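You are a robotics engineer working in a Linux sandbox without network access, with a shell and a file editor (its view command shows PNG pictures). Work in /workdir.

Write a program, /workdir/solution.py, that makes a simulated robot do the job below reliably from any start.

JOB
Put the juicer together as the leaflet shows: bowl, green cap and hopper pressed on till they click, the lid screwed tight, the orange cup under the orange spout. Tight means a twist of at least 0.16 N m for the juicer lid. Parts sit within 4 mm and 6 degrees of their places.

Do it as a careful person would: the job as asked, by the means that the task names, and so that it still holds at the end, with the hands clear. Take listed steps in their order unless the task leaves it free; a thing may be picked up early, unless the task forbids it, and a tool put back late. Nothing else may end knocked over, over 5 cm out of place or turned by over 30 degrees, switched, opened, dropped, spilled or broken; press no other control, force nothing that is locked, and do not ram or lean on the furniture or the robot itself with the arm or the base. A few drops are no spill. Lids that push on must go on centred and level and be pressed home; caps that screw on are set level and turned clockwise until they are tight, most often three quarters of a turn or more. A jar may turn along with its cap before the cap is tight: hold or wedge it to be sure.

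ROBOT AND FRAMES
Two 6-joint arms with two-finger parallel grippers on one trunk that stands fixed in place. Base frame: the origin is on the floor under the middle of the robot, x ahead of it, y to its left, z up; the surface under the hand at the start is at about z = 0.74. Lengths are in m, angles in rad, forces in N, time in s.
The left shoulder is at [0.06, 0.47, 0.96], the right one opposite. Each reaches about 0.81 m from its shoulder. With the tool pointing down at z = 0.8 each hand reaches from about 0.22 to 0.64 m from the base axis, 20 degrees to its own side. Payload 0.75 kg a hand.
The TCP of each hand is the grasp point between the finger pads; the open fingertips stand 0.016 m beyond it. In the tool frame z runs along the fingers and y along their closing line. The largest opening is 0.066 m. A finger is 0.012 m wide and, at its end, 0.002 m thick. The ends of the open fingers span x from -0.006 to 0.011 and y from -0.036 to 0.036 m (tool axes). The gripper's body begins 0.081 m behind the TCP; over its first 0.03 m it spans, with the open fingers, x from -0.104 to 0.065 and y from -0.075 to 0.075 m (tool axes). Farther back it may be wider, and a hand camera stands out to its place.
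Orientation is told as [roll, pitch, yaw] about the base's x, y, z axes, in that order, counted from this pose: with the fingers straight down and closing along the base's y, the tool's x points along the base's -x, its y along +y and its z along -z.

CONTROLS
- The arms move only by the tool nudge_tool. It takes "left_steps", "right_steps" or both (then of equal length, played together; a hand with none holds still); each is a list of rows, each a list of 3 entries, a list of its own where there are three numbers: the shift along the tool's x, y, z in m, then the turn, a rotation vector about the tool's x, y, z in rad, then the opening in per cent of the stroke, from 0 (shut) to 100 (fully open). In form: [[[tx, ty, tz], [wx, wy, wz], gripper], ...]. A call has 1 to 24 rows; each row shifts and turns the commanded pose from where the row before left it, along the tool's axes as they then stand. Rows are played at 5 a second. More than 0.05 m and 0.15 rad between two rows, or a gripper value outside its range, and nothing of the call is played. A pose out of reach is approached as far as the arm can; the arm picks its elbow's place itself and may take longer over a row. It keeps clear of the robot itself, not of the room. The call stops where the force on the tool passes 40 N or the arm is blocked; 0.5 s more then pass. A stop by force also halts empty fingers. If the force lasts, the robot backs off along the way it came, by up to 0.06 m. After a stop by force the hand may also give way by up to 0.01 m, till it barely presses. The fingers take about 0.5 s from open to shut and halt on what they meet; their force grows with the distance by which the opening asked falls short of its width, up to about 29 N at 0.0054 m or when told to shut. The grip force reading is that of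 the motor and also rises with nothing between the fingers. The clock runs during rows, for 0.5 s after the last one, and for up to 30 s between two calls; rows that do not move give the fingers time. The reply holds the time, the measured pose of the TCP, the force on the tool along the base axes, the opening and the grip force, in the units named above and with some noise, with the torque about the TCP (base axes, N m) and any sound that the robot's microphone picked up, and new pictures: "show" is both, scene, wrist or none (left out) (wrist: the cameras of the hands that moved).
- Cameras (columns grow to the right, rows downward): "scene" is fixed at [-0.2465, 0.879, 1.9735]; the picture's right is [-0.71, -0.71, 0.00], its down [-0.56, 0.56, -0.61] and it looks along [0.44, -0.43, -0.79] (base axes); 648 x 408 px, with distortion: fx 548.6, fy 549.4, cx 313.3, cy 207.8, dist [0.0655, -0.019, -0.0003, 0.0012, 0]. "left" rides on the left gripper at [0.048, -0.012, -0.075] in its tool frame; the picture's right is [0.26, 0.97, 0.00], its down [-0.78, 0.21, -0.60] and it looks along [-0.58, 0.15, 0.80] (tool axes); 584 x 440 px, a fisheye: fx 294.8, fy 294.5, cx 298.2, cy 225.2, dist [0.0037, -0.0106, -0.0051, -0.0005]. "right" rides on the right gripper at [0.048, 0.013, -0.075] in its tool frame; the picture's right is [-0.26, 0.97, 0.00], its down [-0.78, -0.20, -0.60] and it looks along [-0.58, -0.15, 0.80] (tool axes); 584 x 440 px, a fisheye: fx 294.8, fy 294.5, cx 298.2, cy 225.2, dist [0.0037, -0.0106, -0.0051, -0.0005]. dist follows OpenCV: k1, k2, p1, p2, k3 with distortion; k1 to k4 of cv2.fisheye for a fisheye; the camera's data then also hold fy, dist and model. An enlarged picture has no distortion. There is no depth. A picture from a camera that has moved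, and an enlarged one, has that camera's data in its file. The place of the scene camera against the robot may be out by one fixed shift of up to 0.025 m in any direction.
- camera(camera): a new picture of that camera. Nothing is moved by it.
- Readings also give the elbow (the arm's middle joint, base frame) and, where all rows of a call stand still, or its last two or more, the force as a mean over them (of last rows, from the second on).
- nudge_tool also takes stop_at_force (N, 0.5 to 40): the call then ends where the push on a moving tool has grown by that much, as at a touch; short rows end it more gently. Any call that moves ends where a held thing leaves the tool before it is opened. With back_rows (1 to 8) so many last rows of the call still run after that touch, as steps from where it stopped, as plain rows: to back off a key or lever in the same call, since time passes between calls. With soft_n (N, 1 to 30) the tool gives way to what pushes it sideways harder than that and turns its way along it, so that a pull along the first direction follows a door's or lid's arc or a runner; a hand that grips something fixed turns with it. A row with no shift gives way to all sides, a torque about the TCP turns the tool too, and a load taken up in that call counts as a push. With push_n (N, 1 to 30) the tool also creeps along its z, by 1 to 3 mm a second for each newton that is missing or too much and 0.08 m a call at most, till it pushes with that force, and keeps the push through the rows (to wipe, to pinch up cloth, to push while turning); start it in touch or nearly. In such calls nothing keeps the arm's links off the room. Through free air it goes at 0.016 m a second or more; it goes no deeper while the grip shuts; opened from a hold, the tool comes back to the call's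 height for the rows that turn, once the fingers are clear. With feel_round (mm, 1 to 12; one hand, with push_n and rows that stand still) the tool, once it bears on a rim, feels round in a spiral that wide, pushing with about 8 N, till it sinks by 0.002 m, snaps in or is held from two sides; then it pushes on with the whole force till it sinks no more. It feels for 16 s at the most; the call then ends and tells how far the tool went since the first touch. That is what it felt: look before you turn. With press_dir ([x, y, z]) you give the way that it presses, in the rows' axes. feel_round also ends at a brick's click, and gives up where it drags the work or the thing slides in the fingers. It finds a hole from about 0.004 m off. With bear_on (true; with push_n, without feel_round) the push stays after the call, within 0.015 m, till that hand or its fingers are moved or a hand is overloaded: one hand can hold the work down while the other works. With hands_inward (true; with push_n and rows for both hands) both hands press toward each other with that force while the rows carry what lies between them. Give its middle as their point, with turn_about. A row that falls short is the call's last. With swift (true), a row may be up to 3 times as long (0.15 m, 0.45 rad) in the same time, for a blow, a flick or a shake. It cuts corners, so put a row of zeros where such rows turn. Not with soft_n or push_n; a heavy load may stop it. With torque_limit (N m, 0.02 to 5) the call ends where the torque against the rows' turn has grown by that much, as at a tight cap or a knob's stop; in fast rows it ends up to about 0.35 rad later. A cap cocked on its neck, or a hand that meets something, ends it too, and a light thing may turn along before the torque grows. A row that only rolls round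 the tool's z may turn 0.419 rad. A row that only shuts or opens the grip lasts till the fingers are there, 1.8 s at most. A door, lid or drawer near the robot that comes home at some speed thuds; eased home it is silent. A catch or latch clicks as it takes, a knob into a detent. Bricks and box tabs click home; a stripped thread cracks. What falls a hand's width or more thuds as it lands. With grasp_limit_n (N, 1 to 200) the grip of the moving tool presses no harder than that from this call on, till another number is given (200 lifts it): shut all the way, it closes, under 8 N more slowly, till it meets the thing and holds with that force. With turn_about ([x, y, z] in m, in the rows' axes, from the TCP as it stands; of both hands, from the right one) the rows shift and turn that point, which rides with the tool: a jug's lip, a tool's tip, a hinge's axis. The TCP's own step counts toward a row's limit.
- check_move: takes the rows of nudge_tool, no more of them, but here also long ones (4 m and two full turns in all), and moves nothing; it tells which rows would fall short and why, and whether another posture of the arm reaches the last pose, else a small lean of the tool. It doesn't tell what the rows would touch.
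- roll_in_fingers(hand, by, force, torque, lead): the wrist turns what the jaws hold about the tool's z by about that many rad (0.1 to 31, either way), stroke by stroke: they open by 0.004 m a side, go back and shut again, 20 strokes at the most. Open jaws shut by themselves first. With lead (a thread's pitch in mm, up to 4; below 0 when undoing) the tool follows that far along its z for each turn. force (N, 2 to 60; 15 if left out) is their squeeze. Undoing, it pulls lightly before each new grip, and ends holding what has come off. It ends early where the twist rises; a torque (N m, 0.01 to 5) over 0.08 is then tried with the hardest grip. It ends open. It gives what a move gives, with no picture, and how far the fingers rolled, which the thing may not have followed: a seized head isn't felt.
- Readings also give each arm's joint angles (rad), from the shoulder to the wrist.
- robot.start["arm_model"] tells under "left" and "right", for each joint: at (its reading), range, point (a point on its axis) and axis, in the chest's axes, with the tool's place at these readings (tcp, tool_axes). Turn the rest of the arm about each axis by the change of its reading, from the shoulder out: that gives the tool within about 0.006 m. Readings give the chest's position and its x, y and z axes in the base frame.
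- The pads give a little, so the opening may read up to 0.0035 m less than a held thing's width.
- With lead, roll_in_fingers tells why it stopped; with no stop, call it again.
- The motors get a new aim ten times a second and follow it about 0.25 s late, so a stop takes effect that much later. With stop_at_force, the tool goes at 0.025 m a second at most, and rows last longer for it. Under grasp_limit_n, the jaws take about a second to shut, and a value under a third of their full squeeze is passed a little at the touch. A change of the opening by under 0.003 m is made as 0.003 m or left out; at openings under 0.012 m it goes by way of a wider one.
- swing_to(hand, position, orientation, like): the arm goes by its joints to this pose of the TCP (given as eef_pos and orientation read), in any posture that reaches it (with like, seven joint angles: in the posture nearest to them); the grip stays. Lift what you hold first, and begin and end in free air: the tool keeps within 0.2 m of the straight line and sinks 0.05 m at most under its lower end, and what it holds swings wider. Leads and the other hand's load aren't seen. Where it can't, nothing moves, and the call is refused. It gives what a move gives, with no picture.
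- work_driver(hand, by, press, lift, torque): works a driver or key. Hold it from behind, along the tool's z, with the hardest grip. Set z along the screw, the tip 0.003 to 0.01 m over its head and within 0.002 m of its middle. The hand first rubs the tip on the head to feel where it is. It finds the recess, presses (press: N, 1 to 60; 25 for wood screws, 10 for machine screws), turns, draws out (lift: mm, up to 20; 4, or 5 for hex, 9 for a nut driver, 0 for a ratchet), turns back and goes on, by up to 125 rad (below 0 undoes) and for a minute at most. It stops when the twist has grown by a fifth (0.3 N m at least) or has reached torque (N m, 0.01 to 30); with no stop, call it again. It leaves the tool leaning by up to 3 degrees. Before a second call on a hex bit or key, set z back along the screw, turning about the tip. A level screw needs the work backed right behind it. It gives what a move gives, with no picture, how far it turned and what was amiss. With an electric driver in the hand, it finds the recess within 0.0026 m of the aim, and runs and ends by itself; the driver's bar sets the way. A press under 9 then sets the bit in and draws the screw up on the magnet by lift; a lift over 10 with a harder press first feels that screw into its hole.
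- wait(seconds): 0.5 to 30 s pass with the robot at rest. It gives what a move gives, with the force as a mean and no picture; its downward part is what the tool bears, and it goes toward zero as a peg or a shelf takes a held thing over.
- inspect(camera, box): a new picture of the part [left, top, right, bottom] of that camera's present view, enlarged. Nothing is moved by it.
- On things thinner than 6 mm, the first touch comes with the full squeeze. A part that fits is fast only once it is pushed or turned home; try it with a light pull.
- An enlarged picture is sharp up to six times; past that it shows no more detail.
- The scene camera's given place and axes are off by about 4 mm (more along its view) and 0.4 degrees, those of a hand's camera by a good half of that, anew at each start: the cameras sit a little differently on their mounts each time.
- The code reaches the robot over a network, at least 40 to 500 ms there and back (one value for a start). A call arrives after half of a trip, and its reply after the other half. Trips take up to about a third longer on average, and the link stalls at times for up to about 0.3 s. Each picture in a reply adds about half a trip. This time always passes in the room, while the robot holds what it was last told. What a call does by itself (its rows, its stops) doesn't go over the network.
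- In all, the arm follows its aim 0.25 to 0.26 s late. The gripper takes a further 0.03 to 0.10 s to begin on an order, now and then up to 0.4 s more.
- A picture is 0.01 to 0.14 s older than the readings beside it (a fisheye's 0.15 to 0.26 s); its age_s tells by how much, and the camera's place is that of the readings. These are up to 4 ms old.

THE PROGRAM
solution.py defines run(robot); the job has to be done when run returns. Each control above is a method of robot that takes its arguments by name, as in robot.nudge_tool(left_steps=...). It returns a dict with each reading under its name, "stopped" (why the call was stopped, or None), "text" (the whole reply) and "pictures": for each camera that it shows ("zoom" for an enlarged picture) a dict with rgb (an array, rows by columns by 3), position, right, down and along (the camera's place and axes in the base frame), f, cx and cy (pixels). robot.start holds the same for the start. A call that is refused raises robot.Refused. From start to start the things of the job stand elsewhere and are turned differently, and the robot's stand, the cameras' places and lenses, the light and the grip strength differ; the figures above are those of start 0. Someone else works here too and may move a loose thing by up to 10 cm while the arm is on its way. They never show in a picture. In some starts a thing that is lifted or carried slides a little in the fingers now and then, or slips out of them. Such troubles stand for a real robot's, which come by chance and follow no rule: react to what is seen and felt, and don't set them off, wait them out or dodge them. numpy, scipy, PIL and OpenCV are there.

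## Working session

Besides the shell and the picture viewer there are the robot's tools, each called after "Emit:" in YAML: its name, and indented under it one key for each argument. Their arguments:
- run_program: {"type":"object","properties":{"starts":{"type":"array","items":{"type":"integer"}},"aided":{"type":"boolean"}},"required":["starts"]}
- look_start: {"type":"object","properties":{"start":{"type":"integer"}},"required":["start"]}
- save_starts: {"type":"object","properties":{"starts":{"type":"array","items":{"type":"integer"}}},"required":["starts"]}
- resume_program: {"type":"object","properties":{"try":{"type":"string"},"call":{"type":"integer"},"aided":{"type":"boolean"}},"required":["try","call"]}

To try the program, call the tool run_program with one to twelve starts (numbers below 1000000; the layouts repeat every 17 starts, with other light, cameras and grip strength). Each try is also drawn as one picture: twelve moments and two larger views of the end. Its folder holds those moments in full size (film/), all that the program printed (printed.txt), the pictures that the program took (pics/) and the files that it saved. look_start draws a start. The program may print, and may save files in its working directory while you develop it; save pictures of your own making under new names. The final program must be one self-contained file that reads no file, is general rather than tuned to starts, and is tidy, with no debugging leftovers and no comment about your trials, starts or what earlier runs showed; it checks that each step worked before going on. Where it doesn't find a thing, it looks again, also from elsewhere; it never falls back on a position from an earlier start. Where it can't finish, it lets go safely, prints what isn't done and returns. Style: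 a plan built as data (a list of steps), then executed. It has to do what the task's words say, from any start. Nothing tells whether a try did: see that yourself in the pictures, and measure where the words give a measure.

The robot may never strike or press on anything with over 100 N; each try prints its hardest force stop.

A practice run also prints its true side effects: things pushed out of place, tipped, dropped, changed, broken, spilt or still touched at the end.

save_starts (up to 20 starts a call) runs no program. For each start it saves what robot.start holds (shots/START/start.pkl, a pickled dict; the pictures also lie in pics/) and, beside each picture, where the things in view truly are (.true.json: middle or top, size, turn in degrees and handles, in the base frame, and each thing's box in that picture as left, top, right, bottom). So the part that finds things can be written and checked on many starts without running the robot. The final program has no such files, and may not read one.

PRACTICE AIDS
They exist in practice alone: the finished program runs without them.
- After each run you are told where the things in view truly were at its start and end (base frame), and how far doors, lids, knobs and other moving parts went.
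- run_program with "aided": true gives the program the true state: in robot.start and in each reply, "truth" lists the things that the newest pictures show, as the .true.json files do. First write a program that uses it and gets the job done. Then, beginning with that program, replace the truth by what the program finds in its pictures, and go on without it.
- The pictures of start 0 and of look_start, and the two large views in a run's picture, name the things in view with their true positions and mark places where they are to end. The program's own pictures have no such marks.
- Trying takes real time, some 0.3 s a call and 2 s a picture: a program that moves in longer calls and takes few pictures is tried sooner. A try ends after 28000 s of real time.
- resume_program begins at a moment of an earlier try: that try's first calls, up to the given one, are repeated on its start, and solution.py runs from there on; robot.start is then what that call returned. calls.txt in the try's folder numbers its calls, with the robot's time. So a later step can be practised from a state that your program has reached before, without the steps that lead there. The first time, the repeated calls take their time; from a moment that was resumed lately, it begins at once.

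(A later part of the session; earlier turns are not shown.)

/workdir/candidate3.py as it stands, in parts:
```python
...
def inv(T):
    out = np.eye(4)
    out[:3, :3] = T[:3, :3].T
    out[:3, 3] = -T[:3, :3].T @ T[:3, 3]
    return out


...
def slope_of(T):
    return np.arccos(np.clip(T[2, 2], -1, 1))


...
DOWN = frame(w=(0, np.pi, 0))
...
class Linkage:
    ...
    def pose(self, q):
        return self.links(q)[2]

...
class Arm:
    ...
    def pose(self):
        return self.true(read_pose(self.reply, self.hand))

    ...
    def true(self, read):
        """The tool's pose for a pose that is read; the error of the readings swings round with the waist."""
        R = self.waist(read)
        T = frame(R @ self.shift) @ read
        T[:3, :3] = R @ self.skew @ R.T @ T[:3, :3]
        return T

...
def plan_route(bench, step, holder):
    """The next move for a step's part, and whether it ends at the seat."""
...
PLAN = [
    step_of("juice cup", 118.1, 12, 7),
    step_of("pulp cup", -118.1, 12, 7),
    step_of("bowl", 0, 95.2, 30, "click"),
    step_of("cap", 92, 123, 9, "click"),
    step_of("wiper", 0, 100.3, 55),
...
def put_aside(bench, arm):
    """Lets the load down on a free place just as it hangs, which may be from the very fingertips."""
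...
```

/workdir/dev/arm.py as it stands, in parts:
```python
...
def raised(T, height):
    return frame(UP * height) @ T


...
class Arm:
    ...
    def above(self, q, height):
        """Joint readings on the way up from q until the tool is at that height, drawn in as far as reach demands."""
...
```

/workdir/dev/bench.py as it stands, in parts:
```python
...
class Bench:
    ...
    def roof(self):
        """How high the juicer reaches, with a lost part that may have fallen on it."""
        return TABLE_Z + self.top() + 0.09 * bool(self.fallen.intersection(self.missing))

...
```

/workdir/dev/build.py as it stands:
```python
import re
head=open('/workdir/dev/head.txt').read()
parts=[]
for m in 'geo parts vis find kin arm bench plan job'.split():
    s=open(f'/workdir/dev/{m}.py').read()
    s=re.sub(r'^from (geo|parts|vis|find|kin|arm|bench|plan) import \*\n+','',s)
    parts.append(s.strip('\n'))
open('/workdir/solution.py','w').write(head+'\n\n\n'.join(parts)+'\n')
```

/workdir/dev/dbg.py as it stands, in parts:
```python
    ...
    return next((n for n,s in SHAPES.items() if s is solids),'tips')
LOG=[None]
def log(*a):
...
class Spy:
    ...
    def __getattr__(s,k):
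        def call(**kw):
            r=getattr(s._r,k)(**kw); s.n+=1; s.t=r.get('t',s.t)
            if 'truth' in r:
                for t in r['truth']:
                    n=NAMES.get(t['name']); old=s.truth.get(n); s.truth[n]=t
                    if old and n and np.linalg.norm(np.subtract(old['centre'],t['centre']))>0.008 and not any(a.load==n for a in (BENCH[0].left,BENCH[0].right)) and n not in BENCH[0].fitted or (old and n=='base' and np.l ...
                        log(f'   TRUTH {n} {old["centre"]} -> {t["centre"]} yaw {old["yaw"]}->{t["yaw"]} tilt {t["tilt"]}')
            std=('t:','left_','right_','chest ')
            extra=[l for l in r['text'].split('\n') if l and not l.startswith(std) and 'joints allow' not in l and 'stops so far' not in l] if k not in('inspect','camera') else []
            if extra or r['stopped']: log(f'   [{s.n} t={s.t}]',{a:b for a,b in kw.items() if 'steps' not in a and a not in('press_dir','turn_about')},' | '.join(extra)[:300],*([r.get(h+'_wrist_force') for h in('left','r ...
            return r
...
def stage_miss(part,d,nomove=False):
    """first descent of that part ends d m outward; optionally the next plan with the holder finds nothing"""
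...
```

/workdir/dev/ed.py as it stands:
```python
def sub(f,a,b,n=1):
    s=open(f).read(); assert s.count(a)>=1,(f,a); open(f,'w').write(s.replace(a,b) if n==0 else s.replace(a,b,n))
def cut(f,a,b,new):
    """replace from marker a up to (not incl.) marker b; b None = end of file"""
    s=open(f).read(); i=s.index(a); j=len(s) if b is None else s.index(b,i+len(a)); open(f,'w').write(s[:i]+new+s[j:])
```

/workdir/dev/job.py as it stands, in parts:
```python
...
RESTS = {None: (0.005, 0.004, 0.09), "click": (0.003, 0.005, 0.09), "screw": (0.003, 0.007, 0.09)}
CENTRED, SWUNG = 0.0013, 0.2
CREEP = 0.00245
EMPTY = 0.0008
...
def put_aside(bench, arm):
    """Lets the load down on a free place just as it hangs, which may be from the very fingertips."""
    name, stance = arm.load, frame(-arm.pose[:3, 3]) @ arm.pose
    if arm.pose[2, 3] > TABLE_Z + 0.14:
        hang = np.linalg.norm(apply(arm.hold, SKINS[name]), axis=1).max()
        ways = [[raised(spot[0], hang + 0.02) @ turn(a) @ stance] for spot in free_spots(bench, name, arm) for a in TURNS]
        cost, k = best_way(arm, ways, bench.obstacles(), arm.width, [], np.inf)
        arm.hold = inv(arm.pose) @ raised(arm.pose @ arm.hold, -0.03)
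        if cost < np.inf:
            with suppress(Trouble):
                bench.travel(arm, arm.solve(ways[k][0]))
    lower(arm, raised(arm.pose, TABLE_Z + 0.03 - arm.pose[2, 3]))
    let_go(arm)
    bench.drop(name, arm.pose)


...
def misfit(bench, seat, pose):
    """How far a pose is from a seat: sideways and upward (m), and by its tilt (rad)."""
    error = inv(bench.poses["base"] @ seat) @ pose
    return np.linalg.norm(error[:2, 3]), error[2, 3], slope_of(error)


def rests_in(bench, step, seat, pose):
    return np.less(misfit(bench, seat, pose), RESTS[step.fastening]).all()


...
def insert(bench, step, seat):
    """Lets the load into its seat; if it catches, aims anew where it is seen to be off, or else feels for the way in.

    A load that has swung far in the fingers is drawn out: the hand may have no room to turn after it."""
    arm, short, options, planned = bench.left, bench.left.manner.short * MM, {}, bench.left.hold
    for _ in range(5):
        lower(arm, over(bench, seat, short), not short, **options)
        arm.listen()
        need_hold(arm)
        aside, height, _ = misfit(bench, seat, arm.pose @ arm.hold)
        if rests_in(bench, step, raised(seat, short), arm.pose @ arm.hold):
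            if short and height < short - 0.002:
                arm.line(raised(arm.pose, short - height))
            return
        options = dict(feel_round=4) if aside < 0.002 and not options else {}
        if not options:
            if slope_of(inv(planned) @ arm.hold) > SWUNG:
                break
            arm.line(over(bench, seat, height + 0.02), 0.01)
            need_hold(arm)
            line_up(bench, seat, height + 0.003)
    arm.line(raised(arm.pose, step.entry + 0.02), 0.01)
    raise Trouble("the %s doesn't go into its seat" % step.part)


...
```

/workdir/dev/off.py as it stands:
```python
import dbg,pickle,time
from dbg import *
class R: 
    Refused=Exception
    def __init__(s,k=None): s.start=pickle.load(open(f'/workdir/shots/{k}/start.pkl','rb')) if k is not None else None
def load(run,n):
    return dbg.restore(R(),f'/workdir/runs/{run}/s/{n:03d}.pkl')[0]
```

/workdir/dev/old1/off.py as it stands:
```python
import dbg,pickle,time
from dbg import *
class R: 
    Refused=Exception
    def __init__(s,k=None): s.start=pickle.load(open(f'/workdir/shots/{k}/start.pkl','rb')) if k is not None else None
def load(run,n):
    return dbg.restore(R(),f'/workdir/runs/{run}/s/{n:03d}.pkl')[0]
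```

```bash
cd /workdir; cp candidate3.py solution.py; d=$(ls -d runs/*_start206 | tail -1); sed -n '/offer/,$p' $d/log.txt | grep -v -E "review|vantage|^    push|seek" | cut -c1-170 | head -60
```

```text
  offer [213 t=315.1] cpu 1.4 REL cap est [-0.2 -4.8 13.2] true [-0.6 -5.  13. ] tilt 0
  lower [214 t=317.8] cpu 0.0 {} F [ 7.3 -9.   6.9] w 0.0215
   [216] check_hold cap 0.45 n=196 d=[ 2.7 -1.8  5.3] [-6.1 -5.3  0. ]
   [217] check_hold cap 0.90 n=171 d=[ 4.6 -2.7  4.7] [-16.3 -26.8  -0.1]
  rests_in [217 t=318.9] cpu 0.0 False 31.0 REL cap est [-0.4 -2.1  7. ] true [-0.6 -9.  -2. ] tilt 31
!! TROUBLE cap the cap doesn't go into its seat
   [220] check_hold cap 0.94 n=167 d=[-0.1  0.1 -0.1] [-0.  -0.2 -0. ]
  recover [220 t=322.8] cpu 0.2 
== cap call 220 t=322.8
  plan_route [220 t=322.8] cpu 0.0 NO MOVE
  lower [222 t=334.5] cpu 0.0 {} F [ 5.1 -8.2 11.1] w 0.0213
  put_aside [224 t=338.5] cpu 0.3 [394.8  -0.6 929.3]
== cap call 224 t=338.5
  scan [232 t=343.8] cpu 3.2 missing ['cap'] stra [1, -1] cap [64, -4, -128] tilt 102/34
   [234] sight hopper 0.92 n=644 d=[-3.5 -6.5 -1.2] [ 0.   0.1 -1.1]
  scan [270 t=353.9] cpu 15.5 missing ['cap'] stra [1, -1] cap [-192, 89, -135] tilt 92/34
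   [273] sight pusher 0.83 n=477 d=[-0.9  0.2 -0.5] [ 0.4  0.1 -0.1]
  scan [306 t=387.6] cpu 11.2 missing ['cap'] stra [1, -1] cap [213, -157, -135] tilt 95/34
  scan [314 t=411.4] cpu 3.5 missing ['cap'] stra [1, -1] cap [64, -4, -128] tilt 103/34
   [316] sight hopper 0.91 n=767 d=[ 0.4 -0.3  0.3] [-0.1 -0.   0. ]
  scan [341 t=421.8] cpu 13.3 missing ['cap'] stra [1, -1] cap [-191, 100, -135] tilt 139/34
   [344] sight pusher 0.83 n=483 d=[-0.   0.   0.6] [-0.  0. -0.]
  scan [379 t=450.7] cpu 13.2 missing ['cap'] stra [1, -1] cap [210, -169, -134] tilt 92/34
   [381] sight lid 0.76 n=1457 d=[ 0.2 -4.7  0.2] [-0.5 -0.2 -0. ]
  scan [382 t=476.2] cpu 2.8 missing ['cap'] stra [1, -1] cap [210, -169, -134] tilt 92/34
   [386] sight hopper 0.94 n=799 d=[3.4 2.5 0.6] [ 0.1  0.  -0.3]
  scan [388 t=490.7] cpu 2.9 missing ['cap'] stra [1, -1] cap [210, -169, -134] tilt 92/34
   [390] sight hopper 0.91 n=762 d=[-0.7 -1.2 -0.4] [ 0.1  0.  -0.2]
  scan [408 t=497.0] cpu 9.3 missing [] stra [1, -1] cap [-231, -43, -123] tilt 66/34
== cap call 408 t=497.0
!! TROUBLE cap no arm can bring the cap to its place
  recover [408 t=497.0] cpu 0.0 
== cap call 408 t=497.0
  scan [416 t=525.5] cpu 3.7 missing ['cap'] stra [1, -1] cap [64, -4, -128] tilt 102/34
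   [418] sight hopper 0.90 n=502 d=[ 1.8 -1.5  1.3] [-0.3 -0.5 -0. ]
  scan [453 t=536.4] cpu 17.0 missing ['cap'] stra [1, -1] cap [-189, 90, -132] tilt 93/34
   [456] sight pusher 0.82 n=472 d=[ 2.5  2.7 -1.7] [ 0.6 -0.2  0.2]
  scan [489 t=571.4] cpu 12.5 missing ['cap'] stra [1, -1] cap [209, -156, -133] tilt 95/34
  scan [497 t=596.5] cpu 3.4 missing ['cap'] stra [1, -1] cap [64, -4, -128] tilt 102/34
   [499] sight hopper 0.91 n=770 d=[-0.5  0.3  0.3] [ 0.1 -0.  -0. ]
  scan [534 t=606.8] cpu 16.7 missing ['cap'] stra [1, -1] cap [-184, 94, -138] tilt 82/34
   [537] sight pusher 0.84 n=476 d=[-0.2 -0.3 -0.5] [-0.   0.1 -0. ]
  scan [572 t=641.6] cpu 11.9 missing ['cap'] stra [1, -1] cap [209, -161, -135] tilt 93/34
   [574] sight lid 0.75 n=1462 d=[ 1.3 -4.9  1.3] [-0.6 -0.3 -0. ]
  scan [575 t=665.7] cpu 3.0 missing ['cap'] stra [1, -1] cap [209, -161, -135] tilt 93/34
   [579] sight hopper 0.94 n=812 d=[3.1 1.8 0. ] [ 0.   0.1 -0.1]
  scan [581 t=680.5] cpu 3.2 missing ['cap'] stra [1, -1] cap [209, -161, -135] tilt 93/34
   [583] sight hopper 0.91 n=763 d=[-1.1 -1.7 -0.1] [ 0.   0.1 -0.2]
  scan [620 t=686.8] cpu 15.2 missing ['cap'] stra [1, -1] cap [-224, 125, -125] tilt 66/34
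   [623] sight pusher 0.81 n=494 d=[ 1.3  2.4 -2.5] [ 0.6 -0.2  0. ]
  scan [658 t=719.5] cpu 12.2 missing ['cap'] stra [1, -1] cap [188, -166, -125] tilt 66/34
   [662] sight hopper 0.93 n=757 d=[0.5 1.  0.4] [-0.  -0.1 -0. ]
  scan [699 t=751.1] cpu 14.7 missing ['cap'] stra [1, -1] cap [55, -256, -125] tilt 84/34
   [704] sight wiper 0.82 n=621 d=[ 3.5 -3.7  5.6] [-0.8 -1.1 -0.3]
  scan [705 t=789.4] cpu 1.9 missing ['cap'] stra [1, -1] cap [55, -256, -125] tilt 84/34
   [709] sight strainer 0.78 n=613 d=[-1.3  1.2 -1.1] [-0.  -0.3  0. ]
  scan [710 t=804.0] cpu 3.0 missing ['cap'] stra [1, -1] cap [55, -256, -125] tilt 84/34
   [712] sight strainer 0.80 n=669 d=[ 0.4  1.7 -0.7] [ 0.3  0.1 -0.1]
  scan [749 t=810.0] cpu 14.6 missing ['cap'] stra [1, -1] cap [151, -249, -124] tilt 90/34
   [751] sight hopper 0.94 n=765 d=[ 1.7 -1.8  1.8] [-0.2  0.3 -0. ]
```

```bash
cd /workdir; cmp solution.py candidate3.py && echo same; cd dev; cat > t_87.py <<'E'
from off import *
b=load('087_start206',220); arm=b.left
print(arm.pose[:3,3], arm.hold[:3,3]*1000)
t=time.time(); m,d=plan_route(b,PLAN[3],arm); print(m.cost,d,time.time()-t)
def play(path,step,**o): print('play',len(path),arm.true(arm.linkage.pose(path[-1]))[:3,3]*1000)
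arm.play=play
tr=b.travel
def travel(a,g):
    try: tr(a,g)
    except Trouble as e: print('travel:',e); raise
b.travel=travel
J.lower=lambda *a,**k: sys.exit()
J.put_aside(b,arm)
E
OMP_NUM_THREADS=1 timeout 120 python t_87.py
```

```text
same
[ 0.4 -0.   0.9] [ 6.4  0.2 17.4]
4.10771340428874 True 0.2245779037475586
travel: there is no free way for the left arm
```

```bash
cd /workdir/dev; python - <<'E'
from ed import *
sub('job.py','''        arm.hold = inv(arm.pose) @ raised(arm.pose @ arm.hold, -0.03)
        if cost < np.inf:
            with suppress(Trouble):
''','''        if cost < np.inf:
            with suppress(Trouble):
                arm.play(arm.above(arm.angles, bench.roof() + hang + 0.05), 0.02)
                arm.hold = inv(arm.pose) @ raised(arm.pose @ arm.hold, -0.03)
''')
sub('job.py','''        aside, height, _ = misfit(bench, seat, arm.pose @ arm.hold)
        if rests_in(bench, step, raised''','''        aside, height, tilt = misfit(bench, seat, arm.pose @ arm.hold)
        if rests_in(bench, step, raised''')
sub('job.py','if aside < 0.002 and not options else','if aside < 0.002 and tilt < COCKED and not options else')
sub('job.py','CENTRED, SWUNG = 0.0013, 0.2\n','''
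# How far off its middle a load may come down (m), and how far it may swing in the fingers or be cocked in its seat (rad).
CENTRED, SWUNG, COCKED = 0.0013, 0.2, 0.4
''')
sub('dbg.py',"r=getattr(s._r,k)(**kw); s.n+=1;","assert s.n<LIMIT[0]; r=getattr(s._r,k)(**kw); s.n+=1;")
sub('dbg.py',"LOG=[None]","LOG=[None]; LIMIT=[900]")
E
OMP_NUM_THREADS=1 timeout 120 python t_87.py; cd ..; cat > solution.py <<'E'
import sys; sys.path.insert(0,'/workdir/dev')
import dbg
def run(robot):
    dbg.stage_miss('cap',0.003); dbg.PLAN[4:]=[]; dbg.LIMIT[0]=330
    dbg.run(robot,'/workdir/runs/077_start206/s/197.pkl')
E
```

```text
[ 0.4 -0.   0.9] [ 6.4  0.2 17.4]
4.10771340428874 True 0.18717575073242188
play 3 [383.4  15.7 969.2]
travel: there is no free way for the left arm
```

Emit:
resume_program:
  try: "077_start206"
  call: 197
  aided: true

```text
start 206: the program crashed; ended at 507 s after 133 calls; force stops 0; side effects: none; picture: runs/088_start206/film.png
truly, at the start (base frame, m): juicer base middle [0.397, 0.1, 0.802], turned -90.0 degrees; juice cup middle [0.241, -0.283, 0.779], turned 111.0 degrees; pulp cup middle [0.368, -0.376, 0.779], turned 58.0 degrees; wiper frame middle [0.543, 0.502, 0.775], turned -5.0 degrees; juicer strainer middle [0.364, -0.256, 0.782], turned -95.0 degrees; juicer auger middle [0.253, -0.415, 0.787], turned -158.0 degrees; food pusher middle [0.245, 0.027, 0.786], turned -33.0 degrees; juicer bowl middle [0.28, 0.401, 0.77], turned -74.0 degrees; drip stop cap middle [0.271, 0.176, 0.751], turned 21.0 degrees; juicer lid middle [0.472, 0.345, 0.792], turned -176.0 degrees; juicer hopper middle [0.522, -0.228, 0.758], turned -106.0 degrees
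truly, at the end (base frame, m): juicer base middle [0.397, 0.1, 0.802], turned -90.0 degrees; juice cup middle [0.397, -0.019, 0.791], turned 153.0 degrees; pulp cup middle [0.398, 0.217, 0.791], turned -1.0 degrees; wiper frame middle [0.543, 0.502, 0.775], turned -5.0 degrees; juicer strainer middle [0.423, -0.287, 0.782], turned -95.0 degrees; juicer auger middle [0.253, -0.415, 0.787], turned -158.0 degrees; food pusher middle [0.245, 0.027, 0.786], turned -33.0 degrees; juicer bowl middle [0.409, 0.097, 0.865], turned -90.0 degrees; drip stop cap middle [0.403, -0.013, 0.767], turned 137.0 degrees; juicer lid middle [0.472, 0.345, 0.792], turned -176.0 degrees; juicer hopper middle [0.522, -0.228, 0.758], turned -106.0 degrees
o arm can bring the cap to its place
Traceback (most recent call last):
  File "solution.py", line 5, in run
    dbg.run(robot,'/workdir/runs/077_start206/s/197.pkl')
    ~~~~~~~^^^^^^^^^^^^^^^^^^^^^^^^^^^^^^^^^^^^^^^^^^^^^^
  File "/workdir/dev/dbg.py", line 162, in run
    J.PLAN=PLAN[k:]; J.Bench=lambda r: b; J.run(SPY[0])
                                          ~~~~~^^^^^^^^
  File "/workdir/dev/job.py", line 431, in run
    carry_out(bench, todo[0])
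    ~~~~~~~~~^^^^^^^^^^^^^^^^
  File "/workdir/dev/job.py", line 417, in carry_out
    if advance(bench, step):
       ~~~~~~~^^^^^^^^^^^^^
  File "/workdir/dev/dbg.py", line 115, in advance
    try: return adv(b,step)
                ~~~^^^^^^^^
  File "/workdir/dev/job.py", line 389, in advance
    bench.survey()
    ~~~~~~~~~~~~^^
  File "/workdir/dev/bench.py", line 310, in survey
    self.look_out(x, y, 1.08)
    ~~~~~~~~~~~~~^^^^^^^^^^^^
  File "/workdir/dev/bench.py", line 280, in look_out
    self.scan(arm)
    ~~~~~~~~~^^^^^
  File "/workdir/dev/dbg.py", line 75, in g
    r=f(*a,**k)
  File "/workdir/dev/bench.py", line 261, in scan
    found = max(found, self.seek(eye, view, maps, name, True), key=lambda find: find.merit + 0.03 * (find is found))
                       ~~~~~~~~~^^^^^^^^^^^^^^^^^^^^^^^^^^^^^
  File "/workdir/dev/dbg.py", line 75, in g
    r=f(*a,**k)
  File "/workdir/dev/bench.py", line 224, in seek
    found, _ = self.match(eye, name, pose, own)
               ~~~~~~~~~~^^^^^^^^^^^^^^^^^^^^^^
  File "/workdir/dev/bench.py", line 143, in match
    view = eye.look(np.vstack([points + (x, y, 0) for x in (-spread, spread) for y in (-spread, spread)]))
  File "/workdir/dev/arm.py", line 174, in look
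    return enlarge(self.link, self.hand, apply(inv(self.camera), points), 100)
  File "/workdir/dev/arm.py", line 76, in enlarge
    picture = link.call("inspect", camera=camera, box=corners.astype(int).tolist())["pictures"]["zoom"]
              ~~~~~~~~~^^^^^^^^^^^^^^^^^^^^^^^^^^^^^^^^^^^^^^^^^^^^^^^^^^^^^^^^^^^^
  File "/workdir/dev/arm.py", line 35, in call
    reply = getattr(self.robot, control)(**arguments)
  File "/workdir/dev/dbg.py", line 32, in call
    assert s.n<LIMIT[0]; r=getattr(s._r,k)(**kw); s.n+=1; s.t=r.get('t',s.t)
           ^^^^^^^^^^^^
AssertionError
```

```bash
cd /workdir; d=$(ls -d runs/*_start206 | tail -1); sed -n '/offer/,$p' $d/log.txt | grep -v -E "review|vantage|^    push|seek" | cut -c1-150 | head -40; sed -i "s/'cap',0.003/'cap',0.0045,True/" solution.py
```

```text
  offer [211 t=313.2] cpu 1.3 REL cap est [-0.7 -2.6  8.5] true [-0.7 -3.   9. ] tilt 1
  lower [212 t=315.4] cpu 0.0 {} F [ 5.2 -7.9  6.1] w 0.0215
   [214] check_hold cap 0.82 n=167 d=[ 3.5 -1.7  2.9] [ -8.7 -16.3   0. ]
  rests_in [214 t=316.5] cpu 0.0 False 18.1 REL cap est [-0.4 -0.8  7.7] true [ 0.3 -5.   2. ] tilt 18
   [215 t=324.9] {'push_n': 6.0, 'feel_round': 4} the left tool went since the first touch: [-0.0007, -0.0058, -0.0066] | stopped in row 7 (left hand)
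  lower [215 t=324.9] cpu 0.0 {'feel_round': 4} F [ 2.9 -4.4  3.8] w 0.0201
   [217] check_hold cap 0.34 n=157 d=[-0.7 -0.3  3.7] [-0.2  4.8 -0. ]
   [218] check_hold cap 0.90 n=174 d=[ 7.  -4.2  8.2] [-16.  -25.8   0.1]
  rests_in [218 t=325.9] cpu 0.0 False 47.0 REL cap est [-0.6 -1.5  8.7] true [ -0.7 -11.   -3. ] tilt 47
!! TROUBLE cap the cap doesn't go into its seat
   [221] check_hold cap 0.92 n=164 d=[-0.2  0.1  0. ] [-0. -0. -0.]
  recover [221 t=329.8] cpu 0.2 
== cap call 221 t=329.8
  plan_route [221 t=329.8] cpu 1.9 left cost inf direct False tilt 50 target [380. 440. 740.] 0
  lower [224 t=345.1] cpu 0.0 {} F [ 4.2 -5.4  7.4] w 0.0199
   [225 t=347.3] {} heard: thud
  put_aside [226 t=349.1] cpu 0.4 [388.7   6.1 922.5]
== cap call 226 t=349.1
  scan [228 t=354.7] cpu 1.5 missing ['cap'] stra [1, -1] cap [-14, 19]
   [230] sight pusher 0.83 n=309 d=[4.2 0.1 0.6] [ 0.  -0.  -0.4]
  scan [252 t=361.1] cpu 7.4 missing [] stra [1, -1] cap [-240, -12, -11] tilt 66/0
== cap call 252 t=361.1
!! TROUBLE cap no arm can bring the cap to its place
  recover [252 t=361.1] cpu 0.0 
== cap call 252 t=361.1
  scan [255 t=387.8] cpu 1.9 missing ['cap'] stra [1, -1] cap [-240, -12, -11] tilt 66/0
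   [257] sight pusher 0.81 n=490 d=[ 2.  -1.9 -0.8] [ 0.1 -0.2 -0.2]
  scan [259 t=393.7] cpu 4.6 missing ['cap'] stra [1, -1] cap [-240, -12, -11] tilt 66/0
  scan [262 t=403.1] cpu 1.9 missing ['cap'] stra [1, -1] cap [-240, -12, -11] tilt 66/0
   [264] sight lid 0.76 n=1380 d=[-1.7 -5.4  0.6] [-0.4  0.1 -0.2]
  scan [266 t=409.8] cpu 3.0 missing ['cap'] stra [1, -1] cap [-246, -26, -6] tilt 68/0
   [269] sight pusher 0.84 n=494 d=[-0.1  0.3  0.5] [ 0.  -0.1  0. ]
  scan [271 t=421.5] cpu 4.7 missing ['cap'] stra [1, -1] cap [-246, -26, -6] tilt 68/0
   [273] sight hopper 0.90 n=656 d=[ 4.5  4.4 -0.3] [ 0.2 -0.   0.6]
  scan [303 t=430.2] cpu 12.4 missing [] stra [1, -1] cap [-234, 164, -11] tilt 67/0
== cap call 303 t=430.2
!! TROUBLE cap no arm can bring the cap to its place
  recover [303 t=430.2] cpu 0.0 
== cap call 303 t=430.2
  scan [306 t=464.2] cpu 2.1 missing ['cap'] stra [1, -1] cap [-234, 164, -11] tilt 67/0
```

Emit:
resume_program:
  try: "077_start206"
  call: 197
  aided: true

```text
start 206: the program ran to its end; ended at 529 s after 132 calls; force stops 0; side effects: none; picture: runs/089_start206/film.png
truly, at the start (base frame, m): juicer base middle [0.397, 0.1, 0.802], turned -90.0 degrees; juice cup middle [0.241, -0.283, 0.779], turned 111.0 degrees; pulp cup middle [0.368, -0.376, 0.779], turned 58.0 degrees; wiper frame middle [0.543, 0.502, 0.775], turned -5.0 degrees; juicer strainer middle [0.364, -0.256, 0.782], turned -95.0 degrees; juicer auger middle [0.253, -0.415, 0.787], turned -158.0 degrees; food pusher middle [0.245, 0.027, 0.786], turned -33.0 degrees; juicer bowl middle [0.28, 0.401, 0.77], turned -74.0 degrees; drip stop cap middle [0.271, 0.176, 0.751], turned 21.0 degrees; juicer lid middle [0.472,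 0.345, 0.792], turned -176.0 degrees; juicer hopper middle [0.522, -0.228, 0.758], turned -106.0 degrees
truly, at the end (base frame, m): juicer base middle [0.396, 0.1, 0.802], turned -90.0 degrees; juice cup middle [0.396, -0.02, 0.791], turned 153.0 degrees; pulp cup middle [0.398, 0.217, 0.791], turned -2.0 degrees; wiper frame middle [0.543, 0.502, 0.775], turned -5.0 degrees; juicer strainer middle [0.423, -0.287, 0.782], turned -95.0 degrees; juicer auger middle [0.253, -0.415, 0.787], turned -158.0 degrees; food pusher middle [0.245, 0.027, 0.786], turned -33.0 degrees; juicer bowl middle [0.408, 0.097, 0.865], turned -91.0 degrees; drip stop cap middle [0.396, 0.008, 0.874], turned -71.0 degrees; juicer lid middle [0.472, 0.345, 0.792], turned -176.0 degrees; juicer hopper middle [0.522, -0.228, 0.758], turned -106.0 degrees
cap: the cap doesn't go into its seat
The juicer is put together.
```

```bash
cd /workdir; cp candidate3.py solution.py; d=$(ls -d runs/*_start206 | tail -1); sed -n '/offer/,$p' $d/log.txt | grep -v -E "review|vantage|^    push|seek" | cut -c1-150 | head -50
```

```text
  offer [212 t=314.8] cpu 1.5 REL cap est [-0.5 -4.3  7.2] true [-0.7 -4.   6. ] tilt 9
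  lower [213 t=316.9] cpu 0.0 {} F [ 5.1 -7.5  4.4] w 0.0215
   [215] check_hold cap 0.80 n=168 d=[ 3.6 -1.9  3.1] [-10.5 -17.4   0. ]
  rests_in [215 t=318.0] cpu 0.0 False 20.4 REL cap est [-0.3 -0.6  7.2] true [-0.7 -5.   1. ] tilt 21
   [216 t=322.3] {'push_n': 6.0, 'feel_round': 4} the left tool went since the first touch: [-0.0002, -0.0012, -0.0057] | stopped in row 7 (left hand)
  lower [216 t=322.3] cpu 0.0 {'feel_round': 4} F [ 2.4 -3.1  1.6] w 0.0212
   [218] check_hold cap 0.88 n=177 d=[ 3.6 -2.2  4.5] [-5.4 -8.3  0. ]
  rests_in [218 t=323.3] cpu 0.0 False 29.4 REL cap est [0.1 0.1 6.4] true [-0.7 -6.  -2. ] tilt 29
!! TROUBLE cap the cap doesn't go into its seat
   [221] check_hold cap 0.92 n=168 d=[-0.1  0.  -0. ] [-0.  -0.1  0. ]
  recover [221 t=326.7] cpu 0.2 
== cap call 221 t=326.7
  plan_route [221 t=326.7] cpu 0.0 NO MOVE
  lower [225 t=345.7] cpu 0.0 {} F [ 4.5 -5.7  8.3] w 0.02
  put_aside [227 t=349.7] cpu 0.4 [390.    9.5 917. ]
== cap call 227 t=349.7
  scan [233 t=355.2] cpu 3.0 missing ['cap'] stra [1, -1] cap [1, -1, -2] tilt 89/90
   [235] sight base 0.60 n=2413 d=[ 6.5  9.  -0.7] [-0.  -0.  -1.9]
  scan [243 t=363.5] cpu 7.3 missing [] stra [1, -1] cap [1, 1, 2] tilt 90/90
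== cap call 243 t=363.5
  plan_route [243 t=363.5] cpu 1.5 right cost 6.80 direct False tilt 36 target [260. -80. 740.] 0
   [245] sight cap 0.87 n=195 d=[ 2.3 -5.1  1.8] [-1.3 -0.2 -0.1]
   [248] sight cap 0.93 n=190 d=[0.  2.1 0.3] [ 0.1  0.2 -1. ]
   [254] check_hold cap 0.85 n=155 d=[-0.3 -0.  -1.7] [-0.1  1.   0. ]
  pick [254 t=392.6] cpu 1.5 w 0.0206 f 7.8
== cap call 254 t=392.6
  plan_route [254 t=392.6] cpu 1.5 right cost 6.78 direct False tilt 37 target [260. -80. 740.] 0
   [257] check_hold cap 0.85 n=165 d=[ 0.3  0.2 -0. ] [ 0.5 -0.9 -0. ]
  lower [261 t=411.6] cpu 0.0 {} F [-1.1 -3.6  9.2] w 0.0208
== cap call 263 t=415.3
  plan_route [263 t=415.3] cpu 3.6 left cost 3.86 direct True tilt 12 target [397.3   7.6 863. ] 0
   [267] sight cap 0.93 n=219 d=[-4.3 -0.   1.3] [ 0.6  0.6 -0. ]
   [271] sight cap 0.93 n=194 d=[ 0.5 -0.6 -0.9] [ 0.  0. -0.]
   [276] check_hold cap 0.85 n=167 d=[ 2.4  0.  -1.3] [-0.2 -0.4 -0.1]
  pick [276 t=443.4] cpu 1.1 w 0.0209 f 6.1
== cap call 276 t=443.4
  plan_route [276 t=443.4] cpu 0.1 left cost 1.18 direct True tilt 12 target [397.3   7.6 863. ] 0
   [278] check_hold cap 0.83 n=167 d=[ 0.1  0.1 -0.2] [-0.3 -0.2 -0. ]
   [279] sight base 0.71 n=1777 d=[-2.6 -2.6  1.4] [0.4 0.9 0.3]
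   [282] check_hold cap 0.82 n=167 d=[ 0.   0.  -0.1] [-0.1  0.  -0. ]
   [283] sight base 0.68 n=1865 d=[-0.4  0.1  0.4] [-0.1  0.   0.1]
  descend [291 t=459.5] cpu 0.0 left over [ 1.2  0.4 -0.7]
  offer [291 t=459.5] cpu 1.6 REL cap est [ 1.2  0.4 11.3] true [ 1.3 -0.  11. ] tilt 0
  lower [292 t=462.0] cpu 0.0 {} F [-1.9  2.7  5.9] w 0.0215
   [294] check_hold cap 0.89 n=171 d=[-0.4 -1.8  1.8] [-5.1  1.3  0. ]
  rests_in [294 t=463.1] cpu 0.0 False 5.3 REL cap est [0.  1.2 2.8] true [ 0.3 -1.   1. ] tilt 5
   [295 t=480.4] {'push_n': 6.0, 'feel_round': 4} the left tool went since the first touch: [-0.0017, -0.0011, -0.0018]
  lower [295 t=480.4] cpu 0.0 {'feel_round': 4} F [-7.1  3.   3.6] w 0.0201
   [297] check_hold cap 0.90 n=170 d=[-0.5 -1.7  2. ] [ 6.3 -1.3  0. ]
  rests_in [297 t=481.5] cpu 0.0 True 1.9 REL cap est [-1.4  1.8  3.1] true [-0.7  1.   2. ] tilt 2
```

```bash
cd /workdir/dev; python - <<'E'
from ed import *
sub('job.py','raised(spot[0], hang + 0.02)','raised(spot[0], hang + 0.04)')
sub('job.py','''        aside, height, tilt = misfit(bench, seat, arm.pose @ arm.hold)
''','''        aside, height, _ = misfit(bench, seat, arm.pose @ arm.hold)
''')
sub('job.py','''        options = dict(feel_round=4) if aside < 0.002 and tilt < COCKED and not options else {}
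        if not options:
            if slope_of(inv(planned) @ arm.hold) > SWUNG:
                break
''','''        if slope_of(inv(planned) @ arm.hold) > SWUNG:
            break
        options = dict(feel_round=4) if aside < 0.002 and not options else {}
        if not options:
''')
sub('job.py','''# How far off its middle a load may come down (m), and how far it may swing in the fingers or be cocked in its seat (rad).
CENTRED, SWUNG, COCKED = 0.0013, 0.2, 0.4
''','''# How far off its middle a load may come down (m), and how far it may swing in the fingers as it goes in (rad).
CENTRED, SWUNG = 0.0013, 0.2

''')
sub('t_87.py',"def play(path,step,**o): print(","def play(path,step,**o):\n    T=arm.linkage.pose(path[-1]); arm.reply=dict(arm.reply,left_eef_pos=T[:3,3],left_orientation=Rotation.from_matrix((T@inv(DOWN))[:3,:3]).as_euler('xyz')); q=path[-1]*[-1,1,1,-1,1,-1]; arm.reply['left_joint angles']=np.insert(q,2,0)\n    print(")
E
OMP_NUM_THREADS=1 timeout 120 python t_87.py; sed -i "s/load('087_start206',220)/load('088_start206',221)/" t_87.py; OMP_NUM_THREADS=1 timeout 120 python t_87.py; cd ..; cat > solution.py <<'E'
import sys; sys.path.insert(0,'/workdir/dev')
import dbg
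def run(robot):
    dbg.stage_miss('cap',0.003); dbg.PLAN[4:]=[]; dbg.LIMIT[0]=290
    dbg.run(robot,'/workdir/runs/077_start206/s/197.pkl')
E
```

```text
[ 0.4 -0.   0.9] [ 6.4  0.2 17.4]
4.10771340428874 True 0.20897364616394043
play 3 [383.4  15.7 969.2]
play 18 [380.  440.  801.8]
[ 0.4 -0.   0.9] [9.8 0.3 8.9]
inf False 2.1632277965545654
play 3 [390.4   4.3 963.5]
play 12 [260. 160. 796.]
```

Emit:
resume_program:
  try: "077_start206"
  call: 197
  aided: true

```text
start 206: the program ran to its end; ended at 340 s after 30 calls; force stops 0; side effects: none; picture: runs/090_start206/film.png
truly, at the start (base frame, m): juicer base middle [0.397, 0.1, 0.802], turned -90.0 degrees; juice cup middle [0.241, -0.283, 0.779], turned 111.0 degrees; pulp cup middle [0.368, -0.376, 0.779], turned 58.0 degrees; wiper frame middle [0.543, 0.502, 0.775], turned -5.0 degrees; juicer strainer middle [0.364, -0.256, 0.782], turned -95.0 degrees; juicer auger middle [0.253, -0.415, 0.787], turned -158.0 degrees; food pusher middle [0.245, 0.027, 0.786], turned -33.0 degrees; juicer bowl middle [0.28, 0.401, 0.77], turned -74.0 degrees; drip stop cap middle [0.271, 0.176, 0.751], turned 21.0 degrees; juicer lid middle [0.472, 0.345, 0.792], turned -176.0 degrees; juicer hopper middle [0.522, -0.228, 0.758], turned -106.0 degrees
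truly, at the end (base frame, m): juicer base middle [0.397, 0.1, 0.802], turned -90.0 degrees; juice cup middle [0.397, -0.02, 0.791], turned 153.0 degrees; pulp cup middle [0.398, 0.217, 0.791], turned -1.0 degrees; wiper frame middle [0.543, 0.502, 0.775], turned -5.0 degrees; juicer strainer middle [0.423, -0.287, 0.782], turned -95.0 degrees; juicer auger middle [0.253, -0.415, 0.787], turned -158.0 degrees; food pusher middle [0.245, 0.027, 0.786], turned -33.0 degrees; juicer bowl middle [0.409, 0.097, 0.865], turned -90.0 degrees; drip stop cap middle [0.397, 0.008, 0.874], turned 144.0 degrees; juicer lid middle [0.472, 0.345, 0.792], turned -176.0 degrees; juicer hopper middle [0.522, -0.228, 0.758], turned -106.0 degrees
The juicer is put together.
```

```bash
cd /workdir; d=$(ls -d runs/*_start206 | tail -1); sed -n '/offer/,$p' $d/log.txt | grep -v -E "review|vantage|^    push|seek" | cut -c1-150 | head -40; cat > solution.py <<'E'
import sys; sys.path.insert(0,'/workdir/dev')
import dbg
def run(robot):
    dbg.stage_miss('cap',0.0045,True); dbg.PLAN[4:]=[]; dbg.LIMIT[0]=250
    dbg.run(robot,'/workdir/runs/077_start206/s/197.pkl')
E
```

```text
  offer [212 t=314.5] cpu 1.6 REL cap est [-0.4 -2.7 12.1] true [ 0.3 -3.  12. ] tilt 0
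  lower [213 t=317.0] cpu 0.0 {} F [ 4.5 -5.3  6.6] w 0.0215
   [215] check_hold cap 0.87 n=178 d=[ 1.7 -0.8  2.6] [-2.3 -3.1  0. ]
  rests_in [215 t=318.1] cpu 0.0 True 4.1 REL cap est [0.3 0.8 2.9] true [ 0.3 -1.   1. ] tilt 4
   [221 t=327.8] {'push_n': 23.069310262385496} heard: snap
== cap call 225 t=334.8
VERDICT FAIL [] snaps 2 t 339.5 stra [1, -1]
```

Emit:
resume_program:
  try: "077_start206"
  call: 197
  aided: true

```text
start 206: the program crashed; ended at 370 s after 53 calls; force stops 0; side effects: none; picture: runs/091_start206/film.png
truly, at the start (base frame, m): juicer base middle [0.397, 0.1, 0.802], turned -90.0 degrees; juice cup middle [0.241, -0.283, 0.779], turned 111.0 degrees; pulp cup middle [0.368, -0.376, 0.779], turned 58.0 degrees; wiper frame middle [0.543, 0.502, 0.775], turned -5.0 degrees; juicer strainer middle [0.364, -0.256, 0.782], turned -95.0 degrees; juicer auger middle [0.253, -0.415, 0.787], turned -158.0 degrees; food pusher middle [0.245, 0.027, 0.786], turned -33.0 degrees; juicer bowl middle [0.28, 0.401, 0.77], turned -74.0 degrees; drip stop cap middle [0.271, 0.176, 0.751], turned 21.0 degrees; juicer lid middle [0.472, 0.345, 0.792], turned -176.0 degrees; juicer hopper middle [0.522, -0.228, 0.758], turned -106.0 degrees
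truly, at the end (base frame, m): juicer base middle [0.397, 0.1, 0.802], turned -90.0 degrees; juice cup middle [0.397, -0.02, 0.791], turned 153.0 degrees; pulp cup middle [0.398, 0.217, 0.791], turned -1.0 degrees; wiper frame middle [0.543, 0.502, 0.775], turned -5.0 degrees; juicer strainer middle [0.423, -0.287, 0.782], turned -95.0 degrees; juicer auger middle [0.253, -0.415, 0.787], turned -158.0 degrees; food pusher middle [0.245, 0.027, 0.786], turned -33.0 degrees; juicer bowl middle [0.409, 0.097, 0.865], turned -90.0 degrees; drip stop cap middle [0.376, 0.437, 0.751], turned -122.0 degrees; juicer lid middle [0.472, 0.345, 0.792], turned -176.0 degrees; juicer hopper middle [0.522, -0.228, 0.758], turned -106.0 degrees; juicer leaflet middle [0.706, 0.141, 0.873], turned -96.0 degrees
cap: the cap doesn't go into its seat
Traceback (most recent call last):
  File "solution.py", line 5, in run
    dbg.run(robot,'/workdir/runs/077_start206/s/197.pkl')
    ~~~~~~~^^^^^^^^^^^^^^^^^^^^^^^^^^^^^^^^^^^^^^^^^^^^^^
  File "/workdir/dev/dbg.py", line 162, in run
    J.PLAN=PLAN[k:]; J.Bench=lambda r: b; J.run(SPY[0])
                                          ~~~~~^^^^^^^^
  File "/workdir/dev/job.py", line 432, in run
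    carry_out(bench, todo[0])
    ~~~~~~~~~^^^^^^^^^^^^^^^^
  File "/workdir/dev/job.py", line 418, in carry_out
    if advance(bench, step):
       ~~~~~~~^^^^^^^^^^^^^
  File "/workdir/dev/dbg.py", line 115, in advance
    try: return adv(b,step)
                ~~~^^^^^^^^
  File "/workdir/dev/job.py", line 396, in advance
    pick(bench, move, step.part)
    ~~~~^^^^^^^^^^^^^^^^^^^^^^^^
  File "/workdir/dev/dbg.py", line 75, in g
    r=f(*a,**k)
  File "/workdir/dev/job.py", line 77, in pick
    approach(bench, arm, name, move.grasp)
    ~~~~~~~~^^^^^^^^^^^^^^^^^^^^^^^^^^^^^^
  File "/workdir/dev/job.py", line 55, in approach
    arm.settle(poses()[1], 0.002)
    ~~~~~~~~~~^^^^^^^^^^^^^^^^^^^
  File "/workdir/dev/arm.py", line 280, in settle
    self.line(T, step)
    ~~~~~~~~~^^^^^^^^^
  File "/workdir/dev/arm.py", line 275, in line
    self.play(self.straight(self.pose, T, step), 1.5 * step, **options)
    ~~~~~~~~~^^^^^^^^^^^^^^^^^^^^^^^^^^^^^^^^^^^^^^^^^^^^^^^^^^^^^^^^^^
  File "/workdir/dev/arm.py", line 265, in play
    self.run(rows, **options)
    ~~~~~~~~^^^^^^^^^^^^^^^^^
  File "/workdir/dev/arm.py", line 248, in run
    if self.nudge([rows[k] for k in chunk], **options):
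       ~~~~~~~~~~^^^^^^^^^^^^^^^^^^^^^^^^^^^^^^^^^^^^^
  File "/workdir/dev/dbg.py", line 108, in nudge
    r=n(s,rows,**o)
  File "/workdir/dev/arm.py", line 242, in nudge
    self.reply = self.link.call("nudge_tool", **{self.hand + "_steps": rows}, **options)
                 ~~~~~~~~~~~~~~^^^^^^^^^^^^^^^^^^^^^^^^^^^^^^^^^^^^^^^^^^^^^^^^^^^^^^^^^
  File "/workdir/dev/arm.py", line 35, in call
    reply = getattr(self.robot, control)(**arguments)
  File "/workdir/dev/dbg.py", line 32, in call
    assert s.n<LIMIT[0]; r=getattr(s._r,k)(**kw); s.n+=1; s.t=r.get('t',s.t)
           ^^^^^^^^^^^^
AssertionError
```

```bash
cd /workdir; cp candidate3.py solution.py; d=$(ls -d runs/*_start206 | tail -1); sed -n '/offer/,$p' $d/log.txt | grep -v -E "review|vantage|^    push|seek" | cut -c1-150 | head -30
```

```text
  offer [212 t=314.1] cpu 1.5 REL cap est [-0.9 -3.9  9. ] true [-0.6 -4.   9. ] tilt 0
  lower [213 t=316.4] cpu 0.0 {} F [  6.  -10.8   6.7] w 0.0215
   [215] check_hold cap 0.51 n=174 d=[ 3.2 -1.8  3.7] [ -9.5 -14.7  -0.1]
   [216] check_hold cap 0.90 n=171 d=[ 4.7 -2.7  4.4] [-14.8 -24.6  -0. ]
  rests_in [216 t=317.5] cpu 0.0 False 28.3 REL cap est [-0.5 -1.5  6.9] true [-0.6 -7.  -1. ] tilt 28
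!! TROUBLE cap the cap doesn't go into its seat
   [219] check_hold cap 0.93 n=164 d=[-0.2  0.1 -0.1] [ 0.1 -0.  -0. ]
  recover [219 t=321.5] cpu 0.2 
== cap call 219 t=321.5
  plan_route [219 t=321.5] cpu 0.0 NO MOVE
  lower [222 t=333.0] cpu 0.0 {} F [-1.2  0.3  8.5] w 0.0213
  put_aside [224 t=337.0] cpu 0.1 [381.7 438.4 806.5]
== cap call 224 t=337.0
  scan [234 t=343.8] cpu 4.0 missing ['cap'] stra [1, -1] cap [1, 0]
   [236] sight wiper 0.80 n=1219 d=[ 1.  -3.8  2.2] [-0.6 -0.3 -0.1]
  scan [247 t=354.9] cpu 7.2 missing [] stra [1, -1] cap [-1, 0]
== cap call 247 t=354.9
  plan_route [247 t=354.9] cpu 1.4 left cost 2.43 direct True tilt 12 target [397.3   7.6 863. ] 0
   [249] sight cap 0.92 n=190 d=[-0.6 -0.8 -0.4] [-0.1  0.2 -0. ]
```

```bash
cd /workdir/dev; python build.py; cd ..; cp solution.py candidate4.py; diff candidate3.py candidate4.py; python -c "
import runpy; m=runpy.run_path('/workdir/solution.py'); print('ok', callable(m['run']))"
```

```text
916c916
<     def settle(self, T, within=0.0007):
---
>     def settle(self, T, within=0.0007, step=0.02):
919c919
<             self.line(T)
---
>             self.line(T, step)
1529c1529
<     """The next move for a step's part, and whether it ends at the seat."""
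---
>     """The next move for a step's part (NO_MOVE if its hold allows of none), and whether it ends at the seat."""
1536,1538c1536,1537
<     if move.cost == np.inf:
<         if not holder:
<             bench.lose(name)
---
>     if move.cost == np.inf and not holder:
>         bench.lose(name)
1594a1594,1597
> 
> # How far off its middle a load may come down (m), and how far it may swing in the fingers as it goes in (rad).
> CENTRED, SWUNG = 0.0013, 0.2
> 
1661c1664
<     arm.line(place_poses(arm.pose, 0)[2], 0.012)
---
>     arm.settle(place_poses(arm.pose, 0)[2], 0.004, 0.012)
1682c1685
<         ways = [[raised(spot[0], hang + 0.02) @ turn(a) @ stance] for spot in free_spots(bench, name, arm) for a in TURNS]
---
>         ways = [[raised(spot[0], hang + 0.04) @ turn(a) @ stance] for spot in free_spots(bench, name, arm) for a in TURNS]
1684d1686
<         arm.hold = inv(arm.pose) @ raised(arm.pose @ arm.hold, -0.03)
1686a1689,1690
>                 arm.play(arm.above(arm.angles, bench.roof() + hang + 0.05), 0.02)
>                 arm.hold = inv(arm.pose) @ raised(arm.pose @ arm.hold, -0.03)
1709a1714,1723
> def line_up(bench, seat, height):
>     """Comes down to that height over a seat, and again from above if friction has left the load off its middle."""
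>     arm = bench.left
>     for tries_left in (2, 1, 0):
>         arm.descend(over(bench, seat, height))
>         if not tries_left or misfit(bench, seat, arm.pose @ arm.hold)[0] < CENTRED:
>             return
>         arm.line(over(bench, seat, height + 0.02), 0.01)
> 
> 
1721c1735
<     arm.descend(over(bench, seat, step.entry + 0.003))
---
>     line_up(bench, seat, step.entry + 0.003)
1725,1726c1739,1742
<     """Lets the load into its seat; if it catches, aims anew where it is seen to be off, or else feels for the way in."""
<     arm, short, options = bench.left, bench.left.manner.short * MM, {}
---
>     """Lets the load into its seat; if it catches, aims anew where it is seen to be off, or else feels for the way in.
> 
>     A load that has swung far in the fingers is drawn out: the hand may have no room to turn after it."""
>     arm, short, options, planned = bench.left, bench.left.manner.short * MM, {}, bench.left.hold
1735a1752,1753
>         if slope_of(inv(planned) @ arm.hold) > SWUNG:
>             break
1740c1758,1759
<             arm.descend(over(bench, seat, height + 0.003))
---
>             line_up(bench, seat, height + 0.003)
>     arm.line(raised(arm.pose, step.entry + 0.02), 0.01)
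1780c1799
<     """Presses harder and harder until there is a click or the hand has sunk to the height floor.
---
>     """Presses harder and harder until there is a click or the hand has sunk to the height floor, and eases off again.
1788a1808,1809
>     for force in (10, 3):
>         arm.push(force, 4, slant)
1940a1962,1963
>         elif move.cost == np.inf:
>             put_aside(bench, holder)
ok True
```

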